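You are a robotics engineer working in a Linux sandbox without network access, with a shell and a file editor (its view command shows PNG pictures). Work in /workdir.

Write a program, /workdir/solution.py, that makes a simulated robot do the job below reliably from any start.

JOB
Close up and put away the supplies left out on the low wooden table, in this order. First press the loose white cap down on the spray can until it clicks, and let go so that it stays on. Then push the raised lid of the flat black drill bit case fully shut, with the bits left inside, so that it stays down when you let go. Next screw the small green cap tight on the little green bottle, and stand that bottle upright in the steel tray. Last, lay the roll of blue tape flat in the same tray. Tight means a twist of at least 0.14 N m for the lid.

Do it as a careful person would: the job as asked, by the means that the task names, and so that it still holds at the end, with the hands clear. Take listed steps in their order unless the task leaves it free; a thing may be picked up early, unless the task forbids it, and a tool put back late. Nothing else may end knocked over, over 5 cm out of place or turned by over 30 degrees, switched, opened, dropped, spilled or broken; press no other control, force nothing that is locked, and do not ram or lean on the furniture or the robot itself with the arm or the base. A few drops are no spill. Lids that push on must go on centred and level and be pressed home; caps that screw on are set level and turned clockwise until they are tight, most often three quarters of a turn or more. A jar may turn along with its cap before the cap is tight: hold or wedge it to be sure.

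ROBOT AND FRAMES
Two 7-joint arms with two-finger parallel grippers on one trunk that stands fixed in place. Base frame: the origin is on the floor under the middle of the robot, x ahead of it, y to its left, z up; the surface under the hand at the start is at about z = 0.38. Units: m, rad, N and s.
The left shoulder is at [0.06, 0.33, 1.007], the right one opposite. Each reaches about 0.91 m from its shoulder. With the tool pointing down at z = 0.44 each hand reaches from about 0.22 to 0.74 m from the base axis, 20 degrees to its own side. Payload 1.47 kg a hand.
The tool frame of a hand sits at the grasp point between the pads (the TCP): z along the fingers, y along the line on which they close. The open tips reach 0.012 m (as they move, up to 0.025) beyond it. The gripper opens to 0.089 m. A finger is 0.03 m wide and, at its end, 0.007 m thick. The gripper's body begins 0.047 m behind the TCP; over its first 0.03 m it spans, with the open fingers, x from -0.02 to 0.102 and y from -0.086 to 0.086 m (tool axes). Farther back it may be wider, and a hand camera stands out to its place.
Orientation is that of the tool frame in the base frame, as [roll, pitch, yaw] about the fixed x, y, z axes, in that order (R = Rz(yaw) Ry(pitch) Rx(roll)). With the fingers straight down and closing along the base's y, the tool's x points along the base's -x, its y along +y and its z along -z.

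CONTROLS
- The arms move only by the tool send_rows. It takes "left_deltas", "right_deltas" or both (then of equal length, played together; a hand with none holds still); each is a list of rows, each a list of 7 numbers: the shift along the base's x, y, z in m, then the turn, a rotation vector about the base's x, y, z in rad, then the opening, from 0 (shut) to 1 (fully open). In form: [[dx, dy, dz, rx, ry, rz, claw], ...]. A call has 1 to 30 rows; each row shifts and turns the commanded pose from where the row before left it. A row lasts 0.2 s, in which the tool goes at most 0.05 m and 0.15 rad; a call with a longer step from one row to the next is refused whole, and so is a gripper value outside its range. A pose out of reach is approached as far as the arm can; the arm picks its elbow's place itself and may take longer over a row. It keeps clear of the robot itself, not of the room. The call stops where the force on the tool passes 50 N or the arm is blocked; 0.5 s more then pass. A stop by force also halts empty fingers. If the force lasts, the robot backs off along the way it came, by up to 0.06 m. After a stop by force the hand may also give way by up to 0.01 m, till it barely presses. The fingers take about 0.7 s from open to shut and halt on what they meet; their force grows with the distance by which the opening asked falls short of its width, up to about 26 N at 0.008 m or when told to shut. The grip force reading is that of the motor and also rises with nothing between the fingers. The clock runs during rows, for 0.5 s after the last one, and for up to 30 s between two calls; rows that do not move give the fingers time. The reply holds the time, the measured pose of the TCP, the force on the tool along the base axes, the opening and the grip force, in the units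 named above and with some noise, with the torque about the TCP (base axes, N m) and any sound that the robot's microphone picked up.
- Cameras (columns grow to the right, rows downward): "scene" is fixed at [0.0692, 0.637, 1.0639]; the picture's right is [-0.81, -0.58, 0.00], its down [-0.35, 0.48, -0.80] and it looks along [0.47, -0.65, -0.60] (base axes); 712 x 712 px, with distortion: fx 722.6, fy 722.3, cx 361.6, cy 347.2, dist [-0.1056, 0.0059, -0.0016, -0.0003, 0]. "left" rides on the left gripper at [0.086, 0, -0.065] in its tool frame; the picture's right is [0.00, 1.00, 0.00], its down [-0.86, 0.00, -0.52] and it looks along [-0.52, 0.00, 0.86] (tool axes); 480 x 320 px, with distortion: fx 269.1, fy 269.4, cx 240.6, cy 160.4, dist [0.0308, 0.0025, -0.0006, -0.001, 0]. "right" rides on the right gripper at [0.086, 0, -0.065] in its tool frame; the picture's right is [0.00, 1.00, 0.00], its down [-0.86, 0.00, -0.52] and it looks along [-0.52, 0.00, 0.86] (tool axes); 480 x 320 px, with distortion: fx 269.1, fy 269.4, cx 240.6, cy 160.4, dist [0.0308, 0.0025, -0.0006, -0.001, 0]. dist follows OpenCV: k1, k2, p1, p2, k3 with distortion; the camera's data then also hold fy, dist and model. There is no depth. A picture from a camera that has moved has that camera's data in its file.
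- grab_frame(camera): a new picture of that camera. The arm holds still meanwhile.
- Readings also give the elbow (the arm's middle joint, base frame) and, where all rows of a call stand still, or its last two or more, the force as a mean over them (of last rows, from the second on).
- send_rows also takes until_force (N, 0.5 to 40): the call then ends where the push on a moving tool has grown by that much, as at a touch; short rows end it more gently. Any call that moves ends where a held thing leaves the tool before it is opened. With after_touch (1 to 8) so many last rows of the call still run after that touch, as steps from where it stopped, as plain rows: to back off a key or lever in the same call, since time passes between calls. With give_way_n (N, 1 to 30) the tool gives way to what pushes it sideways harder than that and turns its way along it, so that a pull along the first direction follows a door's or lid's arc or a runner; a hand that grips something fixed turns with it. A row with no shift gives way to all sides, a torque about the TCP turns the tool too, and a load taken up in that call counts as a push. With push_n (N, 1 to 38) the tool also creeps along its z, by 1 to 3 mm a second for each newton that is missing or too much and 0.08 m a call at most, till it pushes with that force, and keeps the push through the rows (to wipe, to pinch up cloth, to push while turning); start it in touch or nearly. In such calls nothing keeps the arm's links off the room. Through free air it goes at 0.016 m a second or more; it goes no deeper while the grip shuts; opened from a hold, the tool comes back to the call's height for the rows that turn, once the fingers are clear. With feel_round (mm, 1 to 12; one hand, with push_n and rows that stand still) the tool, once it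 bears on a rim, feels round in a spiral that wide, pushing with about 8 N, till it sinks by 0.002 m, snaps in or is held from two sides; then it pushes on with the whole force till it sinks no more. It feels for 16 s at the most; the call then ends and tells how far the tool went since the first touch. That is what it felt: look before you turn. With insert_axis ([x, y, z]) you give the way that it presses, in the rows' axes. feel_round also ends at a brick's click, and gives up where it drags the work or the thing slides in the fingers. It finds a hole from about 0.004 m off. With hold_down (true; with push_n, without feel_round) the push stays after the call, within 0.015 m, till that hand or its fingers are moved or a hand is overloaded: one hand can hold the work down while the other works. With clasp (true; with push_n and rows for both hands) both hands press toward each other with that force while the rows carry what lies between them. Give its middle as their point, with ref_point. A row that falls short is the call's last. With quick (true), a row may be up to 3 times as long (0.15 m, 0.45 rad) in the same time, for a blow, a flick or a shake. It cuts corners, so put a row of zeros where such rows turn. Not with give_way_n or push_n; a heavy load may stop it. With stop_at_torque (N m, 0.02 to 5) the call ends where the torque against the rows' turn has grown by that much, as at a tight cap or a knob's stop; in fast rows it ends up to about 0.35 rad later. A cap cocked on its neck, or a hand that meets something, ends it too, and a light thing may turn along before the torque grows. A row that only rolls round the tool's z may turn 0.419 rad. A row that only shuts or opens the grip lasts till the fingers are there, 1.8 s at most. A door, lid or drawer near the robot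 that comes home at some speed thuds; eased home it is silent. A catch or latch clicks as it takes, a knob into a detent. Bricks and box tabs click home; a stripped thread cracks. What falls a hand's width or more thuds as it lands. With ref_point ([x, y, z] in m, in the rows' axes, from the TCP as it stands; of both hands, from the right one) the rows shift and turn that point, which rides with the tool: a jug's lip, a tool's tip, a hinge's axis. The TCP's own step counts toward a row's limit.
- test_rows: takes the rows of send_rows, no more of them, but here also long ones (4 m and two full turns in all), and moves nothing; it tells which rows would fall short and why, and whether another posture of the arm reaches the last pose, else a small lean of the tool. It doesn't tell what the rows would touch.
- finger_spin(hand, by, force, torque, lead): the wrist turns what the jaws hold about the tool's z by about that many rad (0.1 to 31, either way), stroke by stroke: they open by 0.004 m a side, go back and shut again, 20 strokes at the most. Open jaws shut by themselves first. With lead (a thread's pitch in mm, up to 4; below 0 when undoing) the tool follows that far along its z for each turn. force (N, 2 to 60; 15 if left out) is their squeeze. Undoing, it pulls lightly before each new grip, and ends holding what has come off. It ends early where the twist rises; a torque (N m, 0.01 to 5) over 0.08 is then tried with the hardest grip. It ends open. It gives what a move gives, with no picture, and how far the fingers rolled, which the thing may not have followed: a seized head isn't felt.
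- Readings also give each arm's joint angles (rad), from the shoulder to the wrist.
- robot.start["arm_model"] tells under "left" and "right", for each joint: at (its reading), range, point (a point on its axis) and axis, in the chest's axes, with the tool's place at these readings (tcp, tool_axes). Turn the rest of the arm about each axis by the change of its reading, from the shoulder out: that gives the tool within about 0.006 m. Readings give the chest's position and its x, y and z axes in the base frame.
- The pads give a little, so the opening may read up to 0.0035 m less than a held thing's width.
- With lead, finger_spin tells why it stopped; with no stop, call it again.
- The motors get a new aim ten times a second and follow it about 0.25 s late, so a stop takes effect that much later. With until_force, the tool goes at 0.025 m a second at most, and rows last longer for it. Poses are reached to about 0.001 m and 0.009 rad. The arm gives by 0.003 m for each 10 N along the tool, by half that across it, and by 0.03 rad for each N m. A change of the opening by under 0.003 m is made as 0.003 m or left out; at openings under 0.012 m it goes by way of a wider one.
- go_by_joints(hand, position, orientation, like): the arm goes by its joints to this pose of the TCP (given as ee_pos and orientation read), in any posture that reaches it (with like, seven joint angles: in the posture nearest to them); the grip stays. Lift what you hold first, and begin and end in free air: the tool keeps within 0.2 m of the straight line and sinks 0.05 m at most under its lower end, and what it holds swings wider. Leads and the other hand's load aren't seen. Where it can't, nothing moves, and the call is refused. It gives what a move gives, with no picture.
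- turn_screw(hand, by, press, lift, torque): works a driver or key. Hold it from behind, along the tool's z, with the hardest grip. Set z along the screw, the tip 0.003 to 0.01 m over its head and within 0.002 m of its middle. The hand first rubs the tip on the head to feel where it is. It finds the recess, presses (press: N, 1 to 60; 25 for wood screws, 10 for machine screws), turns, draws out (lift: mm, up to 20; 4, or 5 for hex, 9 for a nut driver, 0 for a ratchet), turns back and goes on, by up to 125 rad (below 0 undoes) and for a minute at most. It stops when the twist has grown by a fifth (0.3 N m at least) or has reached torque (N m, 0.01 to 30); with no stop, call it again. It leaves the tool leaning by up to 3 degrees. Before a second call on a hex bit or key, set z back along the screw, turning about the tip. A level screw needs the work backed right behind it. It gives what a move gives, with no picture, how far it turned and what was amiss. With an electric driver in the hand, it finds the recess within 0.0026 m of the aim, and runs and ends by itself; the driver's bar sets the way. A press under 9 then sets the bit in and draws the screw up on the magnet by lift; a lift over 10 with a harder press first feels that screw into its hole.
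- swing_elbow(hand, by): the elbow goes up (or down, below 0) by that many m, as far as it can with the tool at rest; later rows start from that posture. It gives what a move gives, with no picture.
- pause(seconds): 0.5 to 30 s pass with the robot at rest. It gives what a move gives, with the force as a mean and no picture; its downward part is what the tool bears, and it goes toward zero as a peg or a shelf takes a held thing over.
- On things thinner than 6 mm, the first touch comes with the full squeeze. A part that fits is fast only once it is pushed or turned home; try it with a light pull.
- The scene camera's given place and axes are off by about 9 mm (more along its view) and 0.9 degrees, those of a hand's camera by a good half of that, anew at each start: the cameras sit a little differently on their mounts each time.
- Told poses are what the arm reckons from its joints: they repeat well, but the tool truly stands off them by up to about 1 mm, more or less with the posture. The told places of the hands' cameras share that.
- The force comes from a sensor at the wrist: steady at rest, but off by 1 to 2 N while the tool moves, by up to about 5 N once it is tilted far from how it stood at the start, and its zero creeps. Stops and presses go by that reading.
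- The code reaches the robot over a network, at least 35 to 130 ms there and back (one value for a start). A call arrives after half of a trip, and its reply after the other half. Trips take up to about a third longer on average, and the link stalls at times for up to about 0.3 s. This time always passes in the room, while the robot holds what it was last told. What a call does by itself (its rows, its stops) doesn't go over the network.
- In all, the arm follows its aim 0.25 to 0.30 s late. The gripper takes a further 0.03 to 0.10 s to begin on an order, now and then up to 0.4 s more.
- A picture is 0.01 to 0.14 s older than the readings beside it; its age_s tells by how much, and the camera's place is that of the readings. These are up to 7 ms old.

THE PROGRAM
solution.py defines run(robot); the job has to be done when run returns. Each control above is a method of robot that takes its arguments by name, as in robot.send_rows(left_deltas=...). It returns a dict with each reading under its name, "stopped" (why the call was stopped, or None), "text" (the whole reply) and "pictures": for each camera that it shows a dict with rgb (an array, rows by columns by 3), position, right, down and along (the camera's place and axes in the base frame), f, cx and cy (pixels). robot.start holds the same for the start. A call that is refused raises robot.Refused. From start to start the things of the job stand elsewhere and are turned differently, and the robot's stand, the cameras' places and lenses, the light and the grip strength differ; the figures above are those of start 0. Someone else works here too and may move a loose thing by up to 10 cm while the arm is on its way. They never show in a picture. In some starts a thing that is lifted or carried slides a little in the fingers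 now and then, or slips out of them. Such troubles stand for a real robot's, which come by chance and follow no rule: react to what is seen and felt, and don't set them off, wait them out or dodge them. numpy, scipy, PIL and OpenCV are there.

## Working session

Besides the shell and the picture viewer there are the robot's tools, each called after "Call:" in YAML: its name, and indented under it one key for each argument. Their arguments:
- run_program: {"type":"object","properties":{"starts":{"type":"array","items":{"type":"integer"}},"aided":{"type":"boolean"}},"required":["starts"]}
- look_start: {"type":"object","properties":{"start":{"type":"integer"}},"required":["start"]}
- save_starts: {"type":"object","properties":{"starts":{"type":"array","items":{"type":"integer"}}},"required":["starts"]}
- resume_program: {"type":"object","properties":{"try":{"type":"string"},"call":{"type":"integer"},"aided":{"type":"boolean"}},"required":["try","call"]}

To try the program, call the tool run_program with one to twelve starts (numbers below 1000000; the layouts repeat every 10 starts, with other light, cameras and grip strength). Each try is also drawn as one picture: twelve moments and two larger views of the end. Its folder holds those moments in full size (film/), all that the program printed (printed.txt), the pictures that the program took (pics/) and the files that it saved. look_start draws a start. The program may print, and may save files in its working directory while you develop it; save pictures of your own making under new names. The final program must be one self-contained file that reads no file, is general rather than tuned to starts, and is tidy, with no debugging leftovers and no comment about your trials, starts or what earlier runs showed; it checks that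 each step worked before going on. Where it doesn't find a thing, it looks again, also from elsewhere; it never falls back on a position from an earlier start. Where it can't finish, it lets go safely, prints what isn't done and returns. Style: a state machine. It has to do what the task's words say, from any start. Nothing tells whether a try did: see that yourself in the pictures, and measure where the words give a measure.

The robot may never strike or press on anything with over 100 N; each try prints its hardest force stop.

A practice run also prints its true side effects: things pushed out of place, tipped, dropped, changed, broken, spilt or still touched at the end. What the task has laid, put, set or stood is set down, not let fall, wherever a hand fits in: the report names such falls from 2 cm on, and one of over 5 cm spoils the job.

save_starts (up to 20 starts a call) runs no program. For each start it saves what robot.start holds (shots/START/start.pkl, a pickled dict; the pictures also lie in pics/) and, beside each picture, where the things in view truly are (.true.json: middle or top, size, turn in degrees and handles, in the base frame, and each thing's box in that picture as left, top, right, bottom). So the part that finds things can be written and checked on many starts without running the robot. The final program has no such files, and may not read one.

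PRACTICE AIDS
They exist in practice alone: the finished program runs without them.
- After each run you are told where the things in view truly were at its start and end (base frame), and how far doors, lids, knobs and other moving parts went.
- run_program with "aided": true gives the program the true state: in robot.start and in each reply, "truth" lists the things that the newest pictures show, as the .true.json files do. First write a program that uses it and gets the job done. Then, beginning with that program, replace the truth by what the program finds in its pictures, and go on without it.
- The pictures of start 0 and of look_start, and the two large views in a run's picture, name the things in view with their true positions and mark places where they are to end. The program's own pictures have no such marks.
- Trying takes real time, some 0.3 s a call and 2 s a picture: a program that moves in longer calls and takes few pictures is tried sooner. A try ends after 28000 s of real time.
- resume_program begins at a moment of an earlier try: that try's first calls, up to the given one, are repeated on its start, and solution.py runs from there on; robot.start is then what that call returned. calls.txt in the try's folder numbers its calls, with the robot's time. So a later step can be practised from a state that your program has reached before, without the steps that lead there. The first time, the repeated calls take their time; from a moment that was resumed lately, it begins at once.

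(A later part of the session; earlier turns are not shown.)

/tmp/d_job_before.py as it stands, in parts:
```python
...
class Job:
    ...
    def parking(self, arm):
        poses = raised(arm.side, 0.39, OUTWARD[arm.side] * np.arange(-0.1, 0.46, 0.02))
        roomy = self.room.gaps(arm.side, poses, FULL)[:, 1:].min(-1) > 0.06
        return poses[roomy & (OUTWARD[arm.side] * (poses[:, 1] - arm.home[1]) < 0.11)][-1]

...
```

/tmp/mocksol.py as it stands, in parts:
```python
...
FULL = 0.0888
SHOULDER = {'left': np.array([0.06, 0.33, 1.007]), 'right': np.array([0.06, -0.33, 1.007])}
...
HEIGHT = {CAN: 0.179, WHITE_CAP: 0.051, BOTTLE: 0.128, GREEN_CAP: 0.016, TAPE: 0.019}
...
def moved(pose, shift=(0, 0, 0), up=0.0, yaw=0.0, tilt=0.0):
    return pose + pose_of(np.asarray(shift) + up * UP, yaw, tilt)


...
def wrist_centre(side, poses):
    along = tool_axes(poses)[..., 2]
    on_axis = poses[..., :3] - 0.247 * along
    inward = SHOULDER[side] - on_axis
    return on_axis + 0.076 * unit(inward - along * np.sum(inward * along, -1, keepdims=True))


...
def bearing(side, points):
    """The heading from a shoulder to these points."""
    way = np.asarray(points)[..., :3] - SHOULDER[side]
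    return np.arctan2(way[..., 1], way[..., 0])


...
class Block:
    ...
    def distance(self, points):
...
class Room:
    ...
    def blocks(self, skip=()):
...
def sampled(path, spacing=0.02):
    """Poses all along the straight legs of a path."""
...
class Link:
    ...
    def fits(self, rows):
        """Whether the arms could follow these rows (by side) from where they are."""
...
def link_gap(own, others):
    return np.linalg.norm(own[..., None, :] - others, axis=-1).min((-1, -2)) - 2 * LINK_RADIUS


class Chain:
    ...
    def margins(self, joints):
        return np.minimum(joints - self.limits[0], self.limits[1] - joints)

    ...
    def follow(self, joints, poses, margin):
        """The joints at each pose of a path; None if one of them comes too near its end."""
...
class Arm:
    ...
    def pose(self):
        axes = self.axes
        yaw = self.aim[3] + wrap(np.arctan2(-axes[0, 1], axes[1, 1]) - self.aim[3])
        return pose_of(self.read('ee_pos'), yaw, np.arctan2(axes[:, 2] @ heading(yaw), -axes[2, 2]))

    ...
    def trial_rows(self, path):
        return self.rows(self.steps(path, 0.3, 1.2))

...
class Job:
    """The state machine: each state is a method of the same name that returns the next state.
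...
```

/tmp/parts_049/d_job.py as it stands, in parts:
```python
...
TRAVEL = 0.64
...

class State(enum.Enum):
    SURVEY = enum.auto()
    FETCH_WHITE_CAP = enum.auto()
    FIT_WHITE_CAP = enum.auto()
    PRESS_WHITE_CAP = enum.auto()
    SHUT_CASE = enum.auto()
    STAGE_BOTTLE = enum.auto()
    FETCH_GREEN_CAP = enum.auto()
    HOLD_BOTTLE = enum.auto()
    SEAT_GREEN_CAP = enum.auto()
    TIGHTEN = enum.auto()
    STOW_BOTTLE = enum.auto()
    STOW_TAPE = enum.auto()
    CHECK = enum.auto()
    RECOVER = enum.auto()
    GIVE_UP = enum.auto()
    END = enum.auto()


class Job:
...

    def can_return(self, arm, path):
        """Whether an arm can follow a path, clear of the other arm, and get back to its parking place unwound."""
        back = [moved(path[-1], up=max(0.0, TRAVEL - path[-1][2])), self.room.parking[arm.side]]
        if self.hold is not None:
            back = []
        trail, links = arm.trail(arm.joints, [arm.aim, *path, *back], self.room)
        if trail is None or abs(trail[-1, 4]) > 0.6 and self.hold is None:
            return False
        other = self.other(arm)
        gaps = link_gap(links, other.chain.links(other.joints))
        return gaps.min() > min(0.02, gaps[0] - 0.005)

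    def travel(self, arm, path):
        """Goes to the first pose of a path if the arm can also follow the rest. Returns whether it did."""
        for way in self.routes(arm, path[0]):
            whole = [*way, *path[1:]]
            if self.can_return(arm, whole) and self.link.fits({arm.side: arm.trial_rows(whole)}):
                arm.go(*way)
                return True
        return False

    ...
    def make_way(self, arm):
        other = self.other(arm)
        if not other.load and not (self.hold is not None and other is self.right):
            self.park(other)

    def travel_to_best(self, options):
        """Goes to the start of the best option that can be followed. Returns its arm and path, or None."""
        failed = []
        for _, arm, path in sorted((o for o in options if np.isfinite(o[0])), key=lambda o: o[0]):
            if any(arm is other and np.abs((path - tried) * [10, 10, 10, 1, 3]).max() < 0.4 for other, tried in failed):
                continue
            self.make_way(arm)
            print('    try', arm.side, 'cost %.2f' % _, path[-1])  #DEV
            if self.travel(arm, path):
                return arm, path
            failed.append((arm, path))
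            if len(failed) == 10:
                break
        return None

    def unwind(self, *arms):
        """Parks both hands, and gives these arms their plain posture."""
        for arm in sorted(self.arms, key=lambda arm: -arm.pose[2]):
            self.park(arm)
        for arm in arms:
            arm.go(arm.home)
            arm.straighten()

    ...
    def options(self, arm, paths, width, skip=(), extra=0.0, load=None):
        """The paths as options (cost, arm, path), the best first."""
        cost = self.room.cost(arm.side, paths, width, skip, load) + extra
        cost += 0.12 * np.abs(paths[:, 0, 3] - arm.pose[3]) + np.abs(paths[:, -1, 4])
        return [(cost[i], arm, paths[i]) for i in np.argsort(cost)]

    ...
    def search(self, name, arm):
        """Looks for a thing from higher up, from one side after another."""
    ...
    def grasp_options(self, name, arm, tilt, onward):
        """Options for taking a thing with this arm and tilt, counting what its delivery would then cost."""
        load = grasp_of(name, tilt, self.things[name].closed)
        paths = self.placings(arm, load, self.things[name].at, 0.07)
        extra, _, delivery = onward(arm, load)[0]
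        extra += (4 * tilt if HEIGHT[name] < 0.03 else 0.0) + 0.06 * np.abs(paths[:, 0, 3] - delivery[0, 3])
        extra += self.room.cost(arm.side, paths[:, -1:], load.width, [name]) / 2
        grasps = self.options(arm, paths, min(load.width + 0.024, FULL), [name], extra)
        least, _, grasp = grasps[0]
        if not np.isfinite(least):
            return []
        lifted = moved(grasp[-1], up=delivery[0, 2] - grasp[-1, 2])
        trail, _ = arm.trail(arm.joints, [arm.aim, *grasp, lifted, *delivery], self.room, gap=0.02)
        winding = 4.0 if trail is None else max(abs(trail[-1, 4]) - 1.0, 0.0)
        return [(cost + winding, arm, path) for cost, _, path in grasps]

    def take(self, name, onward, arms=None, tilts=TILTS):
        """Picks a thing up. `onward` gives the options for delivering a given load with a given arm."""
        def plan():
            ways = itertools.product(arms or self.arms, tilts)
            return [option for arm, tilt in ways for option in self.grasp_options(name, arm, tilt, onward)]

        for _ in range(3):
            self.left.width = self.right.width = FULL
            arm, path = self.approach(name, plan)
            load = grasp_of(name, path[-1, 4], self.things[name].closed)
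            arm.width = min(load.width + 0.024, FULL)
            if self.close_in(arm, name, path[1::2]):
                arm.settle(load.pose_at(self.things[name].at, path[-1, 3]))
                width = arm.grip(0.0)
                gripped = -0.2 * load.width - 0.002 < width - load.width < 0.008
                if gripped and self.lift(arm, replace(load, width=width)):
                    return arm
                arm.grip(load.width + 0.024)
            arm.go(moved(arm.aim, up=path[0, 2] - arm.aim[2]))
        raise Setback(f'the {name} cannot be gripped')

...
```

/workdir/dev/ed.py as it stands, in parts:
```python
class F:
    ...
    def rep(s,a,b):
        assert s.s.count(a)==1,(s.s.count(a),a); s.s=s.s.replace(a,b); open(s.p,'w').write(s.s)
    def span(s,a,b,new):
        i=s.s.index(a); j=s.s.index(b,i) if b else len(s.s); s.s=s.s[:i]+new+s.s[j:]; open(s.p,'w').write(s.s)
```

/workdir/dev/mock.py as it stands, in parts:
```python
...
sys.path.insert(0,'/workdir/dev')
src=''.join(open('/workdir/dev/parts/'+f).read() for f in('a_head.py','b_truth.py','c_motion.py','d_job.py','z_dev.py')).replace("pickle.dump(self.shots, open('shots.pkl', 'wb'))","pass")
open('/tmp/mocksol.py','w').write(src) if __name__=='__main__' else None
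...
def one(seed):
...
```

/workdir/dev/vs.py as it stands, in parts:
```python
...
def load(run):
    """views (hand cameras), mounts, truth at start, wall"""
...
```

```bash
cd /workdir/dev; cat ed.py; python3 - <<'E'
from ed import F
f=F('d_job.py')
f.rep('''class State(enum.Enum):''','''def shortlist(options, count):
    """The best few options (cost, arm, path) that differ from each other."""
    chosen = []
    for cost, arm, path in sorted((o for o in options if np.isfinite(o[0])), key=lambda o: o[0]):
        if not any(arm is other and np.abs((path - like) * [10, 10, 10, 1, 3]).max() < 0.4 for _, other, like in chosen):
            chosen.append((cost, arm, path))
            if len(chosen) == count:
                break
    return chosen


class State(enum.Enum):''')
f.span('''    def can_return(self, arm, path):''','''    def travel(self, arm, path):''','''    def round_trip(self, arm, path):
        """An arm's links along a path, if it can follow that and get back to its parking place unwound; else None."""
        if self.hold is not None:
            return arm.trail(arm.joints, [arm.aim, *path], self.room)[1]
        back = [moved(path[-1], up=max(0.0, TRAVEL - path[-1][2])), self.room.parking[arm.side]]
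        trail, links = arm.trail(arm.joints, [arm.aim, *path, *back], self.room)
        return links if trail is not None and abs(trail[-1, 4]) <= 0.6 else None

    def can_follow(self, arm, path):
        """Whether an arm can make the round trip along a path, clear of the other arm."""
        links, other = self.round_trip(arm, path), self.other(arm)
        if links is None:
            return False
        gaps = link_gap(links, other.chain.links(other.joints))
        return gaps.min() > min(0.02, gaps[0] - 0.005) and self.link.fits({arm.side: arm.trial_rows(path)})

''')
f.rep('''            whole = [*way, *path[1:]]
            if self.can_return(arm, whole) and self.link.fits({arm.side: arm.trial_rows(whole)}):
''','''            if self.can_follow(arm, [*way, *path[1:]]):
''')
f.span('''        failed = []
        for _, arm, path in sorted(''','''    def unwind(self, *arms):''','''        for _, arm, path in shortlist(options, 10):
            self.make_way(arm)
            print('    try', arm.side, 'cost %.2f' % _, path[-1])  #DEV
            if self.travel(arm, path):
                return arm, path
        return None

''')
f.span('''        extra, _, delivery = onward(arm, load)[0]''','''    def take(self, name''','''        deliveries = shortlist(onward(arm, load), 6)
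        if not deliveries:
            return []
        extra = 0.06 * np.abs(paths[:, 0, 3] - deliveries[0][2][0, 3]) + (4 * tilt if HEIGHT[name] < 0.03 else 0.0)
        extra += self.room.cost(arm.side, paths[:, -1:], load.width, [name]) / 2
        grasps = self.options(arm, paths, min(load.width + 0.024, FULL), [name], extra)
        least, _, grasp = grasps[0]
        if not np.isfinite(least):
            return []
        trips = ((cost, [*grasp, moved(grasp[-1], up=way[0, 2] - grasp[-1, 2]), *way]) for cost, _, way in deliveries)
        delivery = next((cost for cost, trip in trips if self.round_trip(arm, trip) is not None), deliveries[0][0] + 4)
        return [(cost + delivery, arm, path) for cost, _, path in grasps]

''')
E
sed -n '/def round_trip/,/def find_berths/p;/def grasp_options/,/def take/p' parts/d_job.py; (OMP_NUM_THREADS=1 timeout 560 python3 mock.py 0 50 > /tmp/new_0_50.out 2>&1); cut -c1-230 /tmp/new_0_50.out
```

```text
class F:
    def __init__(s,n): s.p='/workdir/dev/parts/'+n; s.s=open(s.p).read()
    def rep(s,a,b):
        assert s.s.count(a)==1,(s.s.count(a),a); s.s=s.s.replace(a,b); open(s.p,'w').write(s.s)
    def span(s,a,b,new):
        i=s.s.index(a); j=s.s.index(b,i) if b else len(s.s); s.s=s.s[:i]+new+s.s[j:]; open(s.p,'w').write(s.s)
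    def round_trip(self, arm, path):
        """An arm's links along a path, if it can follow that and get back to its parking place unwound; else None."""
        if self.hold is not None:
            return arm.trail(arm.joints, [arm.aim, *path], self.room)[1]
        back = [moved(path[-1], up=max(0.0, TRAVEL - path[-1][2])), self.room.parking[arm.side]]
        trail, links = arm.trail(arm.joints, [arm.aim, *path, *back], self.room)
        return links if trail is not None and abs(trail[-1, 4]) <= 0.6 else None

    def can_follow(self, arm, path):
        """Whether an arm can make the round trip along a path, clear of the other arm."""
        links, other = self.round_trip(arm, path), self.other(arm)
        if links is None:
            return False
        gaps = link_gap(links, other.chain.links(other.joints))
        return gaps.min() > min(0.02, gaps[0] - 0.005) and self.link.fits({arm.side: arm.trial_rows(path)})

    def travel(self, arm, path):
        """Goes to the first pose of a path if the arm can also follow the rest. Returns whether it did."""
        for way in self.routes(arm, path[0]):
            if self.can_follow(arm, [*way, *path[1:]]):
                arm.go(*way)
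                return True
        return False

    def find_berths(self):
    def grasp_options(self, name, arm, tilt, onward):
        """Options for taking a thing with this arm and tilt, counting what its delivery would then cost."""
        load = grasp_of(name, tilt, self.things[name].closed)
        paths = self.placings(arm, load, self.things[name].at, 0.07)
        deliveries = shortlist(onward(arm, load), 6)
        if not deliveries:
            return []
        extra = 0.06 * np.abs(paths[:, 0, 3] - deliveries[0][2][0, 3]) + (4 * tilt if HEIGHT[name] < 0.03 else 0.0)
        extra += self.room.cost(arm.side, paths[:, -1:], load.width, [name]) / 2
        grasps = self.options(arm, paths, min(load.width + 0.024, FULL), [name], extra)
        least, _, grasp = grasps[0]
        if not np.isfinite(least):
            return []
        trips = ((cost, [*grasp, moved(grasp[-1], up=way[0, 2] - grasp[-1, 2]), *way]) for cost, _, way in deliveries)
        delivery = next((cost for cost, trip in trips if self.round_trip(arm, trip) is not None), deliveries[0][0] + 4)
        return [(cost + delivery, arm, path) for cost, _, path in grasps]

    def take(self, name, onward, arms=None, tilts=TILTS):
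0 case=[51, 1] DONE t=314 scoot=102@130 arms=46 high={'wcap': 66, 'gcap': 123, 'empt': 25, 'insu': 16} tries=27 calls=188 cpu=28  
1 case=[51, 1] DONE t=311 scoot=119@122 arms=38 high={'wcap': 47, 'gcap': 108, 'empt': 29, 'insu': 21} tries=23 calls=187 cpu=15  
2 case=[56, 6] DONE t=300 scoot=127@124 arms=42 high={'wcap': 38, 'empt': 56, 'gcap': 125, 'insu': 23} tries=23 calls=180 cpu=14  
3 case=[51, 11] DONE t=320 scoot=149@129 arms=68 high={'wcap': 42, 'empt': 50, 'gcap': 108, 'insu': 51} tries=26 calls=189 cpu=17  
4 case=[51, 6] DONE t=310 scoot=127@128 arms=43 high={'wcap': 52, 'empt': 46, 'gcap': 118, 'insu': 36} tries=23 calls=188 cpu=16  
5 case=[51, 6] DONE t=320 scoot=160@134 arms=42 high={'wcap': 56, 'empt': 55, 'gcap': 123, 'insu': 13} tries=23 calls=185 cpu=16  
6 case=[51, 1] DONE t=305 scoot=97@180 arms=55 high={'wcap': 45, 'gcap': 104, 'empt': 30, 'insu': 25} tries=23 calls=184 cpu=15  
7 case=[51, 11] DONE t=317 scoot=144@131 arms=47 high={'wcap': 61, 'empt': 43, 'gcap': 115, 'insu': 12} tries=28 calls=191 cpu=24  
8 case=[51, -19] DONE t=303 scoot=60@182 arms=36 high={'wcap': 56, 'gcap': 105, 'empt': 19, 'insu': 16} tries=23 calls=188 cpu=12  
9 case=[51, 1] DONE t=300 scoot=105@154 arms=38 high={'wcap': 47, 'gcap': 104, 'empt': 29, 'insu': 19} tries=23 calls=180 cpu=15  
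10 case=[51, 1] DONE t=311 scoot=102@127 arms=49 high={'wcap': 55, 'empt': 62, 'gcap': 122, 'insu': 16} tries=23 calls=187 cpu=15  
11 case=[51, 1] DONE t=311 scoot=119@122 arms=38 high={'wcap': 40, 'gcap': 108, 'empt': 29, 'insu': 21} tries=23 calls=187 cpu=14  
12 case=[56, 6] DONE t=303 scoot=143@124 arms=42 high={'wcap': 38, 'empt': 56, 'gcap': 127, 'insu': 23} tries=23 calls=184 cpu=13  
13 case=[51, 11] DONE t=306 scoot=148@122 arms=59 high={'wcap': 42, 'gcap': 114, 'empt': 31, 'insu': 35} tries=26 calls=189 cpu=15  
14 case=[51, 6] DONE t=306 scoot=109@160 arms=34 high={'wcap': 47, 'gcap': 104, 'empt': 21, 'insu': 33} tries=26 calls=188 cpu=24  
15 case=[51, 6] DONE t=309 scoot=110@155 arms=34 high={'wcap': 56, 'gcap': 104, 'empt': 26, 'insu': 17} tries=23 calls=181 cpu=15  
16 case=[51, 1] DONE t=308 scoot=95@187 arms=56 high={'wcap': 45, 'gcap': 103, 'empt': 29, 'insu': 25} tries=23 calls=186 cpu=15  
17 case=[51, 11] DONE t=318 scoot=144@131 arms=46 high={'wcap': 61, 'empt': 42, 'gcap': 115, 'insu': 19} tries=28 calls=192 cpu=24  
18 case=[51, -19] DONE t=300 scoot=60@180 arms=35 high={'wcap': 56, 'gcap': 105, 'empt': 24, 'insu': 21} tries=23 calls=188 cpu=11  
19 case=[51, 1] DONE t=300 scoot=137@151 arms=38 high={'wcap': 47, 'gcap': 109, 'empt': 33, 'insu': 19} tries=23 calls=180 cpu=16  
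20 case=[51, 1] DONE t=289 scoot=96@106 arms=36 high={'wcap': 40, 'gcap': 112, 'empt': 23, 'insu': 15} tries=21 calls=171 cpu=12  
21 case=[51, 1] DONE t=305 scoot=86@156 arms=44 high={'wcap': 45, 'gcap': 106, 'empt': 23, 'insu': 24} tries=23 calls=189 cpu=14  
22 case=[56, 6] DONE t=302 scoot=127@121 arms=61 high={'wcap': 40, 'empt': 41, 'gcap': 113, 'insu': 18} tries=23 calls=187 cpu=12  
23 case=[51, 11] DONE t=304 scoot=148@124 arms=45 high={'wcap': 40, 'gcap': 117, 'empt': 17, 'insu': 44} tries=25 calls=182 cpu=16  
24 case=[51, 6] DONE t=311 scoot=93@164 arms=59 high={'wcap': 46, 'gcap': 105, 'empt': 20, 'insu': 28} tries=23 calls=190 cpu=15  
25 case=[51, 6] DONE t=310 scoot=124@130 arms=54 high={'wcap': 71, 'empt': 39, 'gcap': 117, 'insu': 53} tries=28 calls=185 cpu=24  setback (note) unwind spray can
26 case=[51, 1] DONE t=301 scoot=119@124 arms=43 high={'wcap': 37, 'empt': 45, 'gcap': 108, 'insu': 20} tries=23 calls=188 cpu=13  
27 case=[51, 11] DONE t=354 scoot=142@135 arms=68 high={'wcap': 48, 'empt': 41, 'gcap': 107, 'insu': 48} tries=31 calls=208 cpu=35  setback (note) unwind tape | setback (note) relay tape
28 case=[51, -19] DONE t=301 scoot=52@180 arms=48 high={'wcap': 50, 'gcap': 105, 'empt': 34, 'insu': 29} tries=23 calls=184 cpu=9  
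29 case=[51, 1] DONE t=309 scoot=120@126 arms=48 high={'wcap': 40, 'gcap': 118, 'empt': 22, 'insu': 11} tries=23 calls=188 cpu=14  
30 case=[51, 1] DONE t=307 scoot=102@126 arms=42 high={'wcap': 45, 'gcap': 124, 'empt': 25, 'insu': 16} tries=23 calls=182 cpu=13  
31 case=[51, 1] DONE t=309 scoot=119@122 arms=38 high={'wcap': 47, 'gcap': 108, 'empt': 29, 'insu': 20} tries=23 calls=185 cpu=14  
32 case=[56, 6] DONE t=295 scoot=127@122 arms=57 high={'wcap': 38, 'empt': 42, 'gcap': 110, 'insu': 38} tries=23 calls=178 cpu=13  
33 case=[51, 11] DONE t=315 scoot=149@124 arms=68 high={'wcap': 35, 'empt': 50, 'gcap': 108, 'insu': 51} tries=23 calls=189 cpu=13  
34 case=[51, 6] DONE t=309 scoot=127@127 arms=51 high={'wcap': 49, 'gcap': 119, 'empt': 20, 'insu': 36} tries=23 calls=186 cpu=14  
35 case=[51, 6] DONE t=321 scoot=149@134 arms=42 high={'wcap': 56, 'empt': 59, 'gcap': 123, 'insu': 13} tries=23 calls=185 cpu=16  
36 case=[51, 1] DONE t=307 scoot=97@180 arms=55 high={'wcap': 45, 'gcap': 104, 'empt': 30, 'insu': 25} tries=23 calls=188 cpu=15  
37 case=[51, 11] DONE t=314 scoot=144@129 arms=41 high={'wcap': 44, 'gcap': 117, 'empt': 12, 'insu': 12} tries=30 calls=188 cpu=28  
38 case=[51, -19] DONE t=305 scoot=60@184 arms=36 high={'wcap': 56, 'gcap': 105, 'empt': 19, 'insu': 16} tries=23 calls=188 cpu=12  
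39 case=[51, 1] DONE t=301 scoot=105@155 arms=38 high={'wcap': 47, 'gcap': 104, 'empt': 29, 'insu': 19} tries=23 calls=180 cpu=15  
40 case=[51, 1] DONE t=303 scoot=84@156 arms=65 high={'wcap': 52, 'gcap': 106, 'empt': 26, 'insu': 30} tries=23 calls=183 cpu=15  
41 case=[51, 1] DONE t=303 scoot=83@155 arms=44 high={'wcap': 41, 'gcap': 106, 'empt': 26, 'insu': 13} tries=23 calls=182 cpu=13  
42 case=[56, 6] DONE t=297 scoot=121@153 arms=37 high={'wcap': 43, 'empt': 41, 'gcap': 107, 'insu': 17} tries=23 calls=183 cpu=14  
43 case=[51, 11] DONE t=313 scoot=142@159 arms=69 high={'wcap': 64, 'empt': 47, 'gcap': 107, 'insu': 32} tries=26 calls=193 cpu=22  
44 case=[51, 6] DONE t=310 scoot=101@156 arms=58 high={'wcap': 38, 'gcap': 105, 'empt': 26, 'insu': 13} tries=23 calls=184 cpu=13  
45 case=[51, 6] DONE t=308 scoot=78@158 arms=59 high={'wcap': 43, 'gcap': 105, 'empt': 22, 'insu': 30} tries=24 calls=186 cpu=17  
46 case=[51, 1] DONE t=309 scoot=97@160 arms=65 high={'wcap': 48, 'gcap': 104, 'empt': 28, 'insu': 25} tries=28 calls=193 cpu=27  
47 case=[51, 11] DONE t=314 scoot=139@163 arms=47 high={'wcap': 39, 'empt': 54, 'gcap': 108, 'insu': 21} tries=24 calls=193 cpu=14  
48 case=[51, -19] DONE t=302 scoot=60@181 arms=35 high={'wcap': 40, 'gcap': 105, 'empt': 25, 'insu': 16} tries=23 calls=188 cpu=9  
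49 case=[51, 1] DONE t=304 scoot=121@125 arms=53 high={'wcap': 38, 'empt': 43, 'gcap': 108, 'insu': 30} tries=23 calls=189 cpu=13  
```

```bash
cd /workdir/dev; for s in 0 7 37 25; do echo == $s; sed -n '/^fetch white cap/,/^shut case/p' /tmp/mock$s.txt | grep -E "try|^    [rl] |fit|unwind" | cut -c1-150 | awk '/try|fit|unwind/{print; n=0; next} {n++; if(n<=2) print}' ; done; python3 - <<'E'
import pickle,numpy as np
m=pickle.load(open('/workdir/shots/0/start.pkl','rb'))['arm_model']['right']
P=np.array(m['point']); print(P.round(3)); print(np.linalg.norm(P[3]-P[1]),np.linalg.norm(P[5]-P[3]),np.linalg.norm(P[4]-P[3])); print(np.array(m['range']).round(2))
E
```

```text
== 0
    try right cost 1.36 [ 0.2791 -0.1694  0.418  -2.55    0.15  ]
    r 47.5 [0.2791, -0.1694, 0.64] yaw -2.55 tilt 0.15 F [0, 0, 0] Tz 0 o 0.0888 q [0.4, 0.5, 0.1, 2.7, -0.5, 0.1, 0.4] 
    r 48.8 [0.2791, -0.1694, 0.488] yaw -2.55 tilt 0.15 F [0, 0, 0] Tz 0 o 0.0888 q [0.7, 1.1, -0.1, 2.4, -0.5, -0.2, 0.5] 
fit white cap
    try right cost 0.54 [ 0.3833 -0.3955  0.565  -1.05    0.15  ]
    try right cost 0.60 [ 0.3833 -0.3954  0.565  -0.6     0.15  ]
    try right cost 0.69 [ 0.3833 -0.3954  0.565  -0.15    0.15  ]
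    try right cost 0.85 [ 0.3832 -0.3955  0.565  -1.5     0.15  ]
    try right cost 1.41 [ 0.3833 -0.3954  0.565   0.3     0.15  ]
    r 58.0 [0.2797, -0.1699, 0.713] yaw -2.55 tilt 0.15 F [0, 0, 0] Tz 0 o 0.066 q [0.1, 0.2, 0.4, 2.8, -0.2, 0.3, 0.2] 
    r 62.5 [0.34, -0.36, 0.713] yaw -0.32 tilt 0.15 F [0, 0, 0] Tz 0 o 0.066 q [-0.3, 0.2, -0.1, 2.8, -1.6, -0.0, -1.6] 
== 7
    l 46.4 [0.39, 0.43, 0.78] yaw 0.84 tilt 0.00 F [0, 0, 0] Tz 0 o 0.0888 q [-0.6, -0.0, 0.3, 2.7, 0.0, 0.5, -2.6] 
    try right cost 1.31 [ 0.2791 -0.0694  0.418   0.45    0.    ]
    try right cost 1.37 [ 0.2791 -0.0694  0.418  -0.15    0.    ]
    try right cost 1.38 [ 0.2791 -0.0694  0.418  -2.7     0.15  ]
    r 51.5 [0.2791, -0.0694, 0.64] yaw -2.70 tilt 0.15 F [0, 0, 0] Tz 0 o 0.0888 q [0.7, 0.5, 0.1, 2.5, -0.0, 0.2, 0.4] 
    r 52.8 [0.2791, -0.0694, 0.488] yaw -2.70 tilt 0.15 F [0, 0, 0] Tz 0 o 0.0888 q [0.8, 1.1, 0.1, 2.2, -0.1, -0.0, 0.4] 
fit white cap
    try right cost 0.51 [ 0.4603 -0.1634  0.565  -1.05    0.15  ]
    try right cost 0.57 [ 0.4603 -0.1634  0.565  -0.6     0.15  ]
    try right cost 0.62 [ 0.4603 -0.1634  0.565  -0.15    0.15  ]
    try right cost 0.71 [ 0.4602 -0.1634  0.565  -1.5     0.15  ]
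    r 62.0 [0.2797, -0.0699, 0.713] yaw -2.70 tilt 0.15 F [0, 0, 0] Tz 0 o 0.066 q [0.6, 0.3, 0.2, 2.6, 0.0, 0.4, 0.4] 
    r 64.7 [0.4602, -0.1634, 0.713] yaw -1.50 tilt 0.15 F [0, 0, 0] Tz 0 o 0.066 q [0.3, 0.4, 0.1, 2.3, -0.4, 0.5, -0.8] 
== 37
    l 46.4 [0.39, 0.43, 0.78] yaw 0.84 tilt 0.00 F [0, 0, 0] Tz 0 o 0.0888 q [-0.6, -0.0, 0.3, 2.7, 0.0, 0.5, -2.6] 
    try right cost 1.32 [ 0.2791 -0.0694  0.418   0.45    0.    ]
    try right cost 1.38 [ 0.2791 -0.0694  0.418  -0.15    0.    ]
    try right cost 1.38 [ 0.2791 -0.0694  0.418  -2.7     0.15  ]
    r 51.5 [0.2791, -0.0694, 0.64] yaw -2.70 tilt 0.15 F [0, 0, 0] Tz 0 o 0.0888 q [0.7, 0.5, 0.1, 2.5, -0.0, 0.2, 0.4] 
    r 52.8 [0.2791, -0.0694, 0.488] yaw -2.70 tilt 0.15 F [0, 0, 0] Tz 0 o 0.0888 q [0.8, 1.1, 0.1, 2.2, -0.1, -0.0, 0.4] 
fit white cap
    try right cost 0.52 [ 0.4369 -0.2009  0.565  -1.05    0.15  ]
    try right cost 0.58 [ 0.4369 -0.2009  0.565  -0.6     0.15  ]
    try right cost 0.63 [ 0.4369 -0.2009  0.565  -0.15    0.15  ]
    try right cost 0.72 [ 0.4369 -0.2009  0.565  -1.5     0.15  ]
    try right cost 0.90 [ 0.4369 -0.2009  0.565   0.3     0.15  ]
    try right cost 0.99 [ 0.4369 -0.2009  0.565  -2.7     0.15  ]
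    r 61.4 [0.2797, -0.0699, 0.623] yaw -2.70 tilt 0.15 F [0, 0, 0] Tz 0 o 0.066 q [0.7, 0.6, 0.1, 2.5, -0.0, 0.2, 0.4] 
    r 63.7 [0.4369, -0.2009, 0.625] yaw -2.70 tilt 0.15 F [0, 0, 0] Tz 0 o 0.066 q [0.3, 0.7, 0.0, 2.3, -0.1, 0.3, 0.0] 
== 25
    l 42.8 [0.39, 0.3999, 0.78] yaw 0.76 tilt 0.00 F [0, 0, 0] Tz 0 o 0.0888 q [-0.6, -0.0, 0.4, 2.7, 0.0, 0.4, -2.6] 
    try right cost 5.95 [ 0.2791 -0.1194  0.418  -1.95    0.15  ]
    r 46.3 [0.2791, -0.1194, 0.64] yaw -1.95 tilt 0.15 F [0, 0, 0] Tz 0 o 0.0888 q [0.7, 0.5, 0.0, 2.6, -0.5, 0.2, 0.0] 
    r 47.6 [0.2791, -0.1194, 0.488] yaw -1.95 tilt 0.15 F [0, 0, 0] Tz 0 o 0.0888 q [0.9, 1.1, -0.1, 2.3, -0.5, -0.1, 0.1] 
fit white cap
    try right cost 0.88 [ 0.5246 -0.1797  0.565  -1.05    0.15  ]
    try right cost 0.95 [ 0.5246 -0.1797  0.565  -0.6     0.15  ]
    try right cost 1.00 [ 0.5246 -0.1797  0.565  -0.15    0.15  ]
  setback (note) unwind spray can
    r 57.8 [0.39, -0.2597, 0.78] yaw -0.34 tilt 0.00 F [0, 0, 0] Tz 0 o 0.066 q [-0.7, -0.1, 0.9, 2.7, 0.1, 0.5, -2.7] 
    l 59.1 [0.42, 0.2999, 0.76] yaw 0.47 tilt 0.20 F [0, 0, 0] Tz 0 o 0.0888 q [-0.4, 0.2, 0.5, 2.5, 0.0, 0.6, -2.7] 
    try right cost 0.79 [ 0.5246 -0.1797  0.565  -0.15    0.15  ]
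    try right cost 0.85 [ 0.5246 -0.1797  0.565  -0.6     0.15  ]
    try right cost 0.89 [ 0.5246 -0.1797  0.565  -1.05    0.15  ]
    r 66.9 [0.5246, -0.1796, 0.625] yaw -1.05 tilt 0.15 F [0, 0, 0] Tz 0 o 0.066 q [0.5, 0.8, -0.1, 2.1, -0.2, 0.3, -1.5] 
    r 67.6 [0.5258, -0.181, 0.605] yaw -1.05 tilt 0.15 F [0, 0, 0] Tz 0 o 0.066 q [0.5, 0.8, -0.1, 2.1, -0.2, 0.2, -1.5] 
[[ 0.06  -0.33   0.   ]
 [ 0.06  -0.33   0.   ]
 [ 0.041 -0.373  0.289]
 [ 0.089 -0.354  0.295]
 [ 0.276 -0.243  0.019]
 [ 0.276 -0.243  0.019]
 [ 0.338 -0.199 -0.078]]
0.2976692459761337 0.3512234901028119 0.3512234901028119
[[-3.05  3.05]
 [-2.02  2.06]
 [-3.05  3.05]
 [-0.05  3.16]
 [-3.05  3.05]
 [-1.66  3.11]
 [-3.05  3.05]]
```

```bash
cd /workdir/dev; python3 - <<'E'
import re,glob,numpy as np,sys
sys.path.insert(0,'/tmp'); import mocksol as S
def bend(side,poses):
    way=S.wrist_centre(side,poses)-S.SHOULDER[side]; d=np.linalg.norm(way,axis=-1)
    fore=np.arccos(-way[...,2]/d)-np.arccos(np.clip((0.351**2+d**2-0.298**2)/(2*0.351*d),-1,1))
    return fore-poses[...,4]*np.cos(poses[...,3]-S.bearing(side,poses))
D=[]
for f in glob.glob('/workdir/runs/049*/log.txt'):
    for l in open(f):
        m=re.match(r'\s+([lr]) [\d.]+ \[(.*?)\] yaw (\S+) tilt (\S+) .* q \[(.*?)\]',l)
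        if m:
            p=eval(m[2]); q=eval(m[5]); side='left' if m[1]=='l' else 'right'
            if p[2]<.65 and abs(q[4])<.6 and abs(q[2])<.5: D.append((bend(side,np.array([*p,float(m[3]),float(m[4])])),q[5]))
D=np.array(D); print(len(D),np.polyfit(D[:,0],D[:,1],1),np.std(D[:,0]-D[:,1]))
E
```

```text
520 [ 1.0798 -0.2237] 0.03818413058228608
```

```bash
cd /workdir/dev; python3 - <<'E'
from ed import F
f=F('d_job.py')
f.rep('''def shortlist(options, count):''','''def turning_cost(turn, tilt):
    """Turning a hand that has to stay tilted swings its wrist round, which may wind it up."""
    return (0.12 + 2.5 * min(abs(tilt), 0.2)) * np.abs(turn)


def shortlist(options, count):''')
f.rep('''        cost += 0.12 * np.abs(paths[:, 0, 3] - arm.pose[3]) + np.abs(paths[:, -1, 4])
''','''        cost += turning_cost(paths[:, 0, 3] - arm.pose[3], arm.load.level if arm.load else 0.0) + np.abs(paths[:, -1, 4])
''')
f.span('''        deliveries = shortlist(onward(arm, load), 6)''','''    def take(self, name''','''        deliveries = shortlist(onward(arm, load), 16)
        if not deliveries:
            return []
        costs = np.array([cost + turning_cost(paths[:, 0, 3] - way[0, 3], tilt) for cost, _, way in deliveries])
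        extra = costs.min(0) + (4 * tilt if HEIGHT[name] < 0.03 else 0.0)
        extra += self.room.cost(arm.side, paths[:, -1:], load.width, [name]) / 2
        grasps = self.options(arm, paths, min(load.width + 0.024, FULL), [name], extra)
        least, _, grasp = grasps[0]
        if not np.isfinite(least):
            return []
        _, _, way = deliveries[costs[:, np.abs(paths[:, 0, 3] - grasp[0, 3]).argmin()].argmin()]
        wound = self.round_trip(arm, [*grasp, moved(grasp[-1], up=way[0, 2] - grasp[-1, 2]), *way]) is None
        return [(cost + 4 * wound, arm, path) for cost, _, path in grasps]

''')
E
cat > cmpm.py <<'E'
import sys,re
for f in sys.argv[1:]:
    L=[l for l in open(f) if 'case=' in l]; H=[eval(re.search(r'high=(\{.*?\})',l)[1]) for l in L]
    print(f,len(L),'done',sum('DONE' in l for l in L),'tries',sum(int(re.search(r'tries=(\d+)',l)[1]) for l in L),'cpu',sum(int(re.search(r'cpu=(\d+)',l)[1]) for l in L),
      {k:sum(h.get(k,0) for h in H)//len(H) for k in('wcap','gcap','empt','insu')},'minscoot',min(int(re.search(r'scoot=(-?\d+)',l)[1]) for l in L),'minarms',min(int(re.search(r'arms=(-?\d+)',l)[1]) for l in L))
    print('   ',[(l.split()[0],re.sub(r'setback \(note\) ','',l[l.index('setback'):].strip())[:90]) for l in L if 'setback' in l])
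E
(OMP_NUM_THREADS=1 timeout 560 python3 mock.py 0 50 > /tmp/new2_0_50.out 2>&1); python3 cmpm.py /tmp/base_0_50.out /tmp/new_0_50.out /tmp/new2_0_50.out; head -10 /tmp/new2_0_50.out | cut -c1-200
```

```text
/tmp/base_0_50.out 50 done 50 tries 1178 cpu 712 {'wcap': 47, 'gcap': 110, 'empt': 33, 'insu': 24} minscoot 52 minarms 33
    [('10', 'unwind spray can'), ('14', 'by joints | joints dev 0.199 sink 0.007'), ('25', 'unwind spray can'), ('27', 'unwind tape | relay tape'), ('46', 'unwind spray can')]
/tmp/new_0_50.out 50 done 50 tries 1203 cpu 808 {'wcap': 47, 'gcap': 110, 'empt': 33, 'insu': 24} minscoot 52 minarms 34
    [('25', 'unwind spray can'), ('27', 'unwind tape | relay tape')]
/tmp/new2_0_50.out 50 done 50 tries 1253 cpu 849 {'wcap': 48, 'gcap': 110, 'empt': 33, 'insu': 24} minscoot 52 minarms 34
    [('9', 'unwind spray can'), ('10', 'unwind spray can'), ('13', 'unwind tape | relay tape'), ('19', 'unwind spray can | unwind tape'), ('27', 'unwind tape | relay tape'), ('39', 'unwind spray can')]
0 case=[51, 1] DONE t=311 scoot=102@127 arms=45 high={'wcap': 54, 'gcap': 123, 'empt': 25, 'insu': 16} tries=27 calls=187 cpu=26  
1 case=[51, 1] DONE t=324 scoot=124@137 arms=37 high={'wcap': 47, 'gcap': 108, 'empt': 29, 'insu': 15} tries=29 calls=190 cpu=30  
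2 case=[56, 6] DONE t=300 scoot=128@124 arms=42 high={'wcap': 38, 'empt': 56, 'gcap': 125, 'insu': 23} tries=23 calls=180 cpu=12  
3 case=[51, 11] DONE t=325 scoot=150@127 arms=68 high={'wcap': 42, 'empt': 50, 'gcap': 108, 'insu': 56} tries=26 calls=190 cpu=16  
4 case=[51, 6] DONE t=305 scoot=129@124 arms=43 high={'wcap': 52, 'empt': 46, 'gcap': 118, 'insu': 36} tries=23 calls=188 cpu=14  
5 case=[51, 6] DONE t=315 scoot=136@134 arms=42 high={'wcap': 56, 'empt': 54, 'gcap': 123, 'insu': 13} tries=23 calls=180 cpu=14  
6 case=[51, 1] DONE t=308 scoot=97@181 arms=55 high={'wcap': 45, 'gcap': 104, 'empt': 30, 'insu': 25} tries=23 calls=188 cpu=13  
7 case=[51, 11] DONE t=313 scoot=146@127 arms=47 high={'wcap': 55, 'empt': 43, 'gcap': 115, 'insu': 12} tries=23 calls=191 cpu=13  
8 case=[51, -19] DONE t=301 scoot=60@181 arms=36 high={'wcap': 56, 'gcap': 105, 'empt': 19, 'insu': 16} tries=23 calls=188 cpu=11  
9 case=[51, 1] DONE t=313 scoot=105@157 arms=38 high={'wcap': 71, 'gcap': 104, 'empt': 29, 'insu': 19} tries=38 calls=187 cpu=37  setback (note) unwind spray can
```

```bash
cd /workdir/dev; cat > t28.py <<'E'
import mock, numpy as np, io, contextlib, sys, collections
S=mock.S
why=collections.Counter()
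def rt(self,arm,path):
    r=orig(self,arm,path)
    if r is None and self.hold is None:
        back=[S.moved(path[-1],up=max(0,S.TRAVEL-path[-1][2])),self.room.parking[arm.side]]
        P=S.sampled([arm.aim,*path,*back],.01); t=arm.chain.follow(arm.joints,P,.08)
        if t is None:
            t=arm.chain.follow(arm.joints,P,-9)
            w='jump' if t is None else 'limit j%d'%(1+arm.chain.margins(t).min(0).argmin())
        else:
            links=np.array([arm.chain.links(q) for q in t[::3]]); G=np.array([b.distance(links[:,:-2])-S.LINK_RADIUS for b in self.room.blocks()])
            b,k,l=np.unravel_index(G.argmin(),G.shape); n=len(S.sampled([arm.aim,*path],.01))//3
            w='wound' if abs(t[-1,4])>.6 else 'block%d link%d %s gap%.0f'%(b,l,'back' if k>n else 'way',1000*G.min())
        print('      why',w, 'z=%.2f'%max(p[2] for p in path))
    return r
orig=S.Job.round_trip; S.Job.round_trip=rt
print(mock.one(int(sys.argv[1])))
E
for s in 9 1; do OMP_NUM_THREADS=1 python3 t28.py $s >/dev/null;  sed -n '/^fetch white cap/,/^shut case/p' /tmp/mock$s.txt | grep -E "try|why|fit|unwind" | cut -c1-150 | awk '/why/{printf "%s;", substr($0,11); next} {print ""; printf "%s ", $0}' | cut -c1-330; done
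```

```text
block1 link12 way gap13 z=0.62;
    try right cost 2.07 [ 0.2791 -0.1694  0.418  -1.95    0.15  ] 
fit white cap 
    try right cost 0.96 [ 0.5023 -0.2405  0.565  -1.05    0.15  ] block1 link12 way gap-12 z=0.63;block1 link12 way gap-12 z=0.63;block1 link12 back gap-11 z=0.65;block1 link12 way gap-12 z=0.65;block1 link12 back gap-10 z=0.68;block1 link12 way gap-11 z=0.68;block1 link12 back gap-9 z=0.71;block1 link12 way gap-10 z=0.71;block1
    try right cost 1.19 [ 0.5023 -0.2405  0.565  -0.6     0.15  ] block1 link12 way gap-17 z=0.63;block1 link12 way gap-17 z=0.63;block1 link12 back gap-16 z=0.65;block1 link12 way gap-18 z=0.65;block1 link12 back gap-16 z=0.68;block1 link12 way gap-18 z=0.68;block1 link12 back gap-15 z=0.71;block1 link12 way gap-17 z=0.71;block
    try right cost 1.40 [ 0.5023 -0.2404  0.565  -0.15    0.15  ] block1 link12 way gap-26 z=0.63;block1 link12 way gap-25 z=0.63;block1 link12 back gap-25 z=0.65;block1 link12 way gap-27 z=0.65;block1 link12 back gap-25 z=0.68;block1 link12 way gap-27 z=0.68;block1 link12 back gap-24 z=0.71;block1 link12 way gap-26 z=0.71;block
    try right cost 1.86 [ 0.5022 -0.2405  0.565  -1.5     0.15  ] block1 link12 way gap-11 z=0.63;block1 link12 way gap-10 z=0.63;block1 link12 back gap-9 z=0.65;block1 link12 way gap-10 z=0.65;block1 link12 back gap-8 z=0.68;block1 link12 way gap-9 z=0.68;block1 link12 back gap-6 z=0.71;block1 link12 way gap-7 z=0.71;block1 lin
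    try right cost 2.58 [ 0.5023 -0.2404  0.565   0.3     0.15  ] block1 link12 way gap-34 z=0.63;block1 link12 way gap-33 z=0.63;block1 link12 back gap-33 z=0.65;block1 link12 way gap-36 z=0.65;block1 link12 back gap-34 z=0.68;block1 link12 way gap-36 z=0.68;block1 link12 back gap-33 z=0.71;block1 link12 way gap-35 z=0.71;block
  setback (note) unwind spray can wound z=0.78;wound z=0.78;wound z=0.78;wound z=0.78;wound z=0.78;wound z=0.78;
    try right cost 0.55 [ 0.5023 -0.2404  0.565  -0.15    0.15  ] 

    try right cost 2.06 [ 0.2791 -0.1694  0.418  -1.95    0.15  ] 
fit white cap 
    try right cost 0.87 [ 0.5183 -0.2025  0.565  -1.05    0.15  ] block1 link12 way gap-2 z=0.62;block1 link12 back gap-2 z=0.62;block1 link12 way gap-2 z=0.65;block1 link12 way gap-2 z=0.65;block1 link12 way gap-2 z=0.68;block1 link12 way gap-1 z=0.68;block1 link12 way gap-0 z=0.71;block1 link12 way gap0 z=0.71;block1 link12 ba
    try right cost 1.10 [ 0.5183 -0.2025  0.565  -0.6     0.15  ] block1 link12 way gap-6 z=0.62;block1 link12 back gap-6 z=0.62;block1 link12 way gap-7 z=0.65;block1 link12 way gap-6 z=0.65;block1 link12 way gap-7 z=0.68;block1 link12 way gap-6 z=0.68;block1 link12 way gap-6 z=0.71;block1 link12 way gap-5 z=0.71;block1 link12 b
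    try right cost 1.23 [ 0.5182 -0.2025  0.565  -1.5     0.15  ] block1 link12 way gap-2 z=0.62;block1 link12 back gap-2 z=0.62;block1 link12 way gap-2 z=0.65;block1 link12 way gap-1 z=0.65;block1 link12 way gap-0 z=0.68;block1 link12 way gap0 z=0.68;block1 link12 way gap1 z=0.71;block1 link12 way gap1 z=0.71;block1 link12 back
    try right cost 1.32 [ 0.5183 -0.2024  0.565  -0.15    0.15  ] block1 link12 way gap-14 z=0.62;block1 link12 back gap-14 z=0.62;block1 link12 way gap-15 z=0.65;block1 link12 way gap-14 z=0.65;block1 link12 way gap-15 z=0.68;block1 link12 way gap-14 z=0.68;block1 link12 way gap-14 z=0.71;block1 link12 way gap-13 z=0.71;block1 
    try right cost 2.04 [ 0.5183 -0.2024  0.565   0.3     0.15  ] block1 link12 way gap-24 z=0.62;block1 link12 way gap-23 z=0.62;block1 link12 back gap-23 z=0.65;block1 link12 way gap-25 z=0.65;block1 link12 back gap-23 z=0.68;block1 link12 way gap-25 z=0.68;block1 link12 back gap-22 z=0.71;block1 link12 way gap-24 z=0.71;block
    try right cost 3.90 [ 0.5182 -0.2024  0.565  -2.7     0.15  ] block1 link12 way gap-8 z=0.62;block1 link12 back gap-8 z=0.62;block1 link12 way gap-6 z=0.65;block1 link12 way gap-5 z=0.65;block1 link12 way gap-3 z=0.68;block1 link12 way gap-3 z=0.68;block1 link12 way gap-2 z=0.71;block1 link12 way gap-2 z=0.71;block1 link12 b
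    try right cost 5.51 [ 0.5182 -0.2024  0.565  -4.8     0.15  ] 
```

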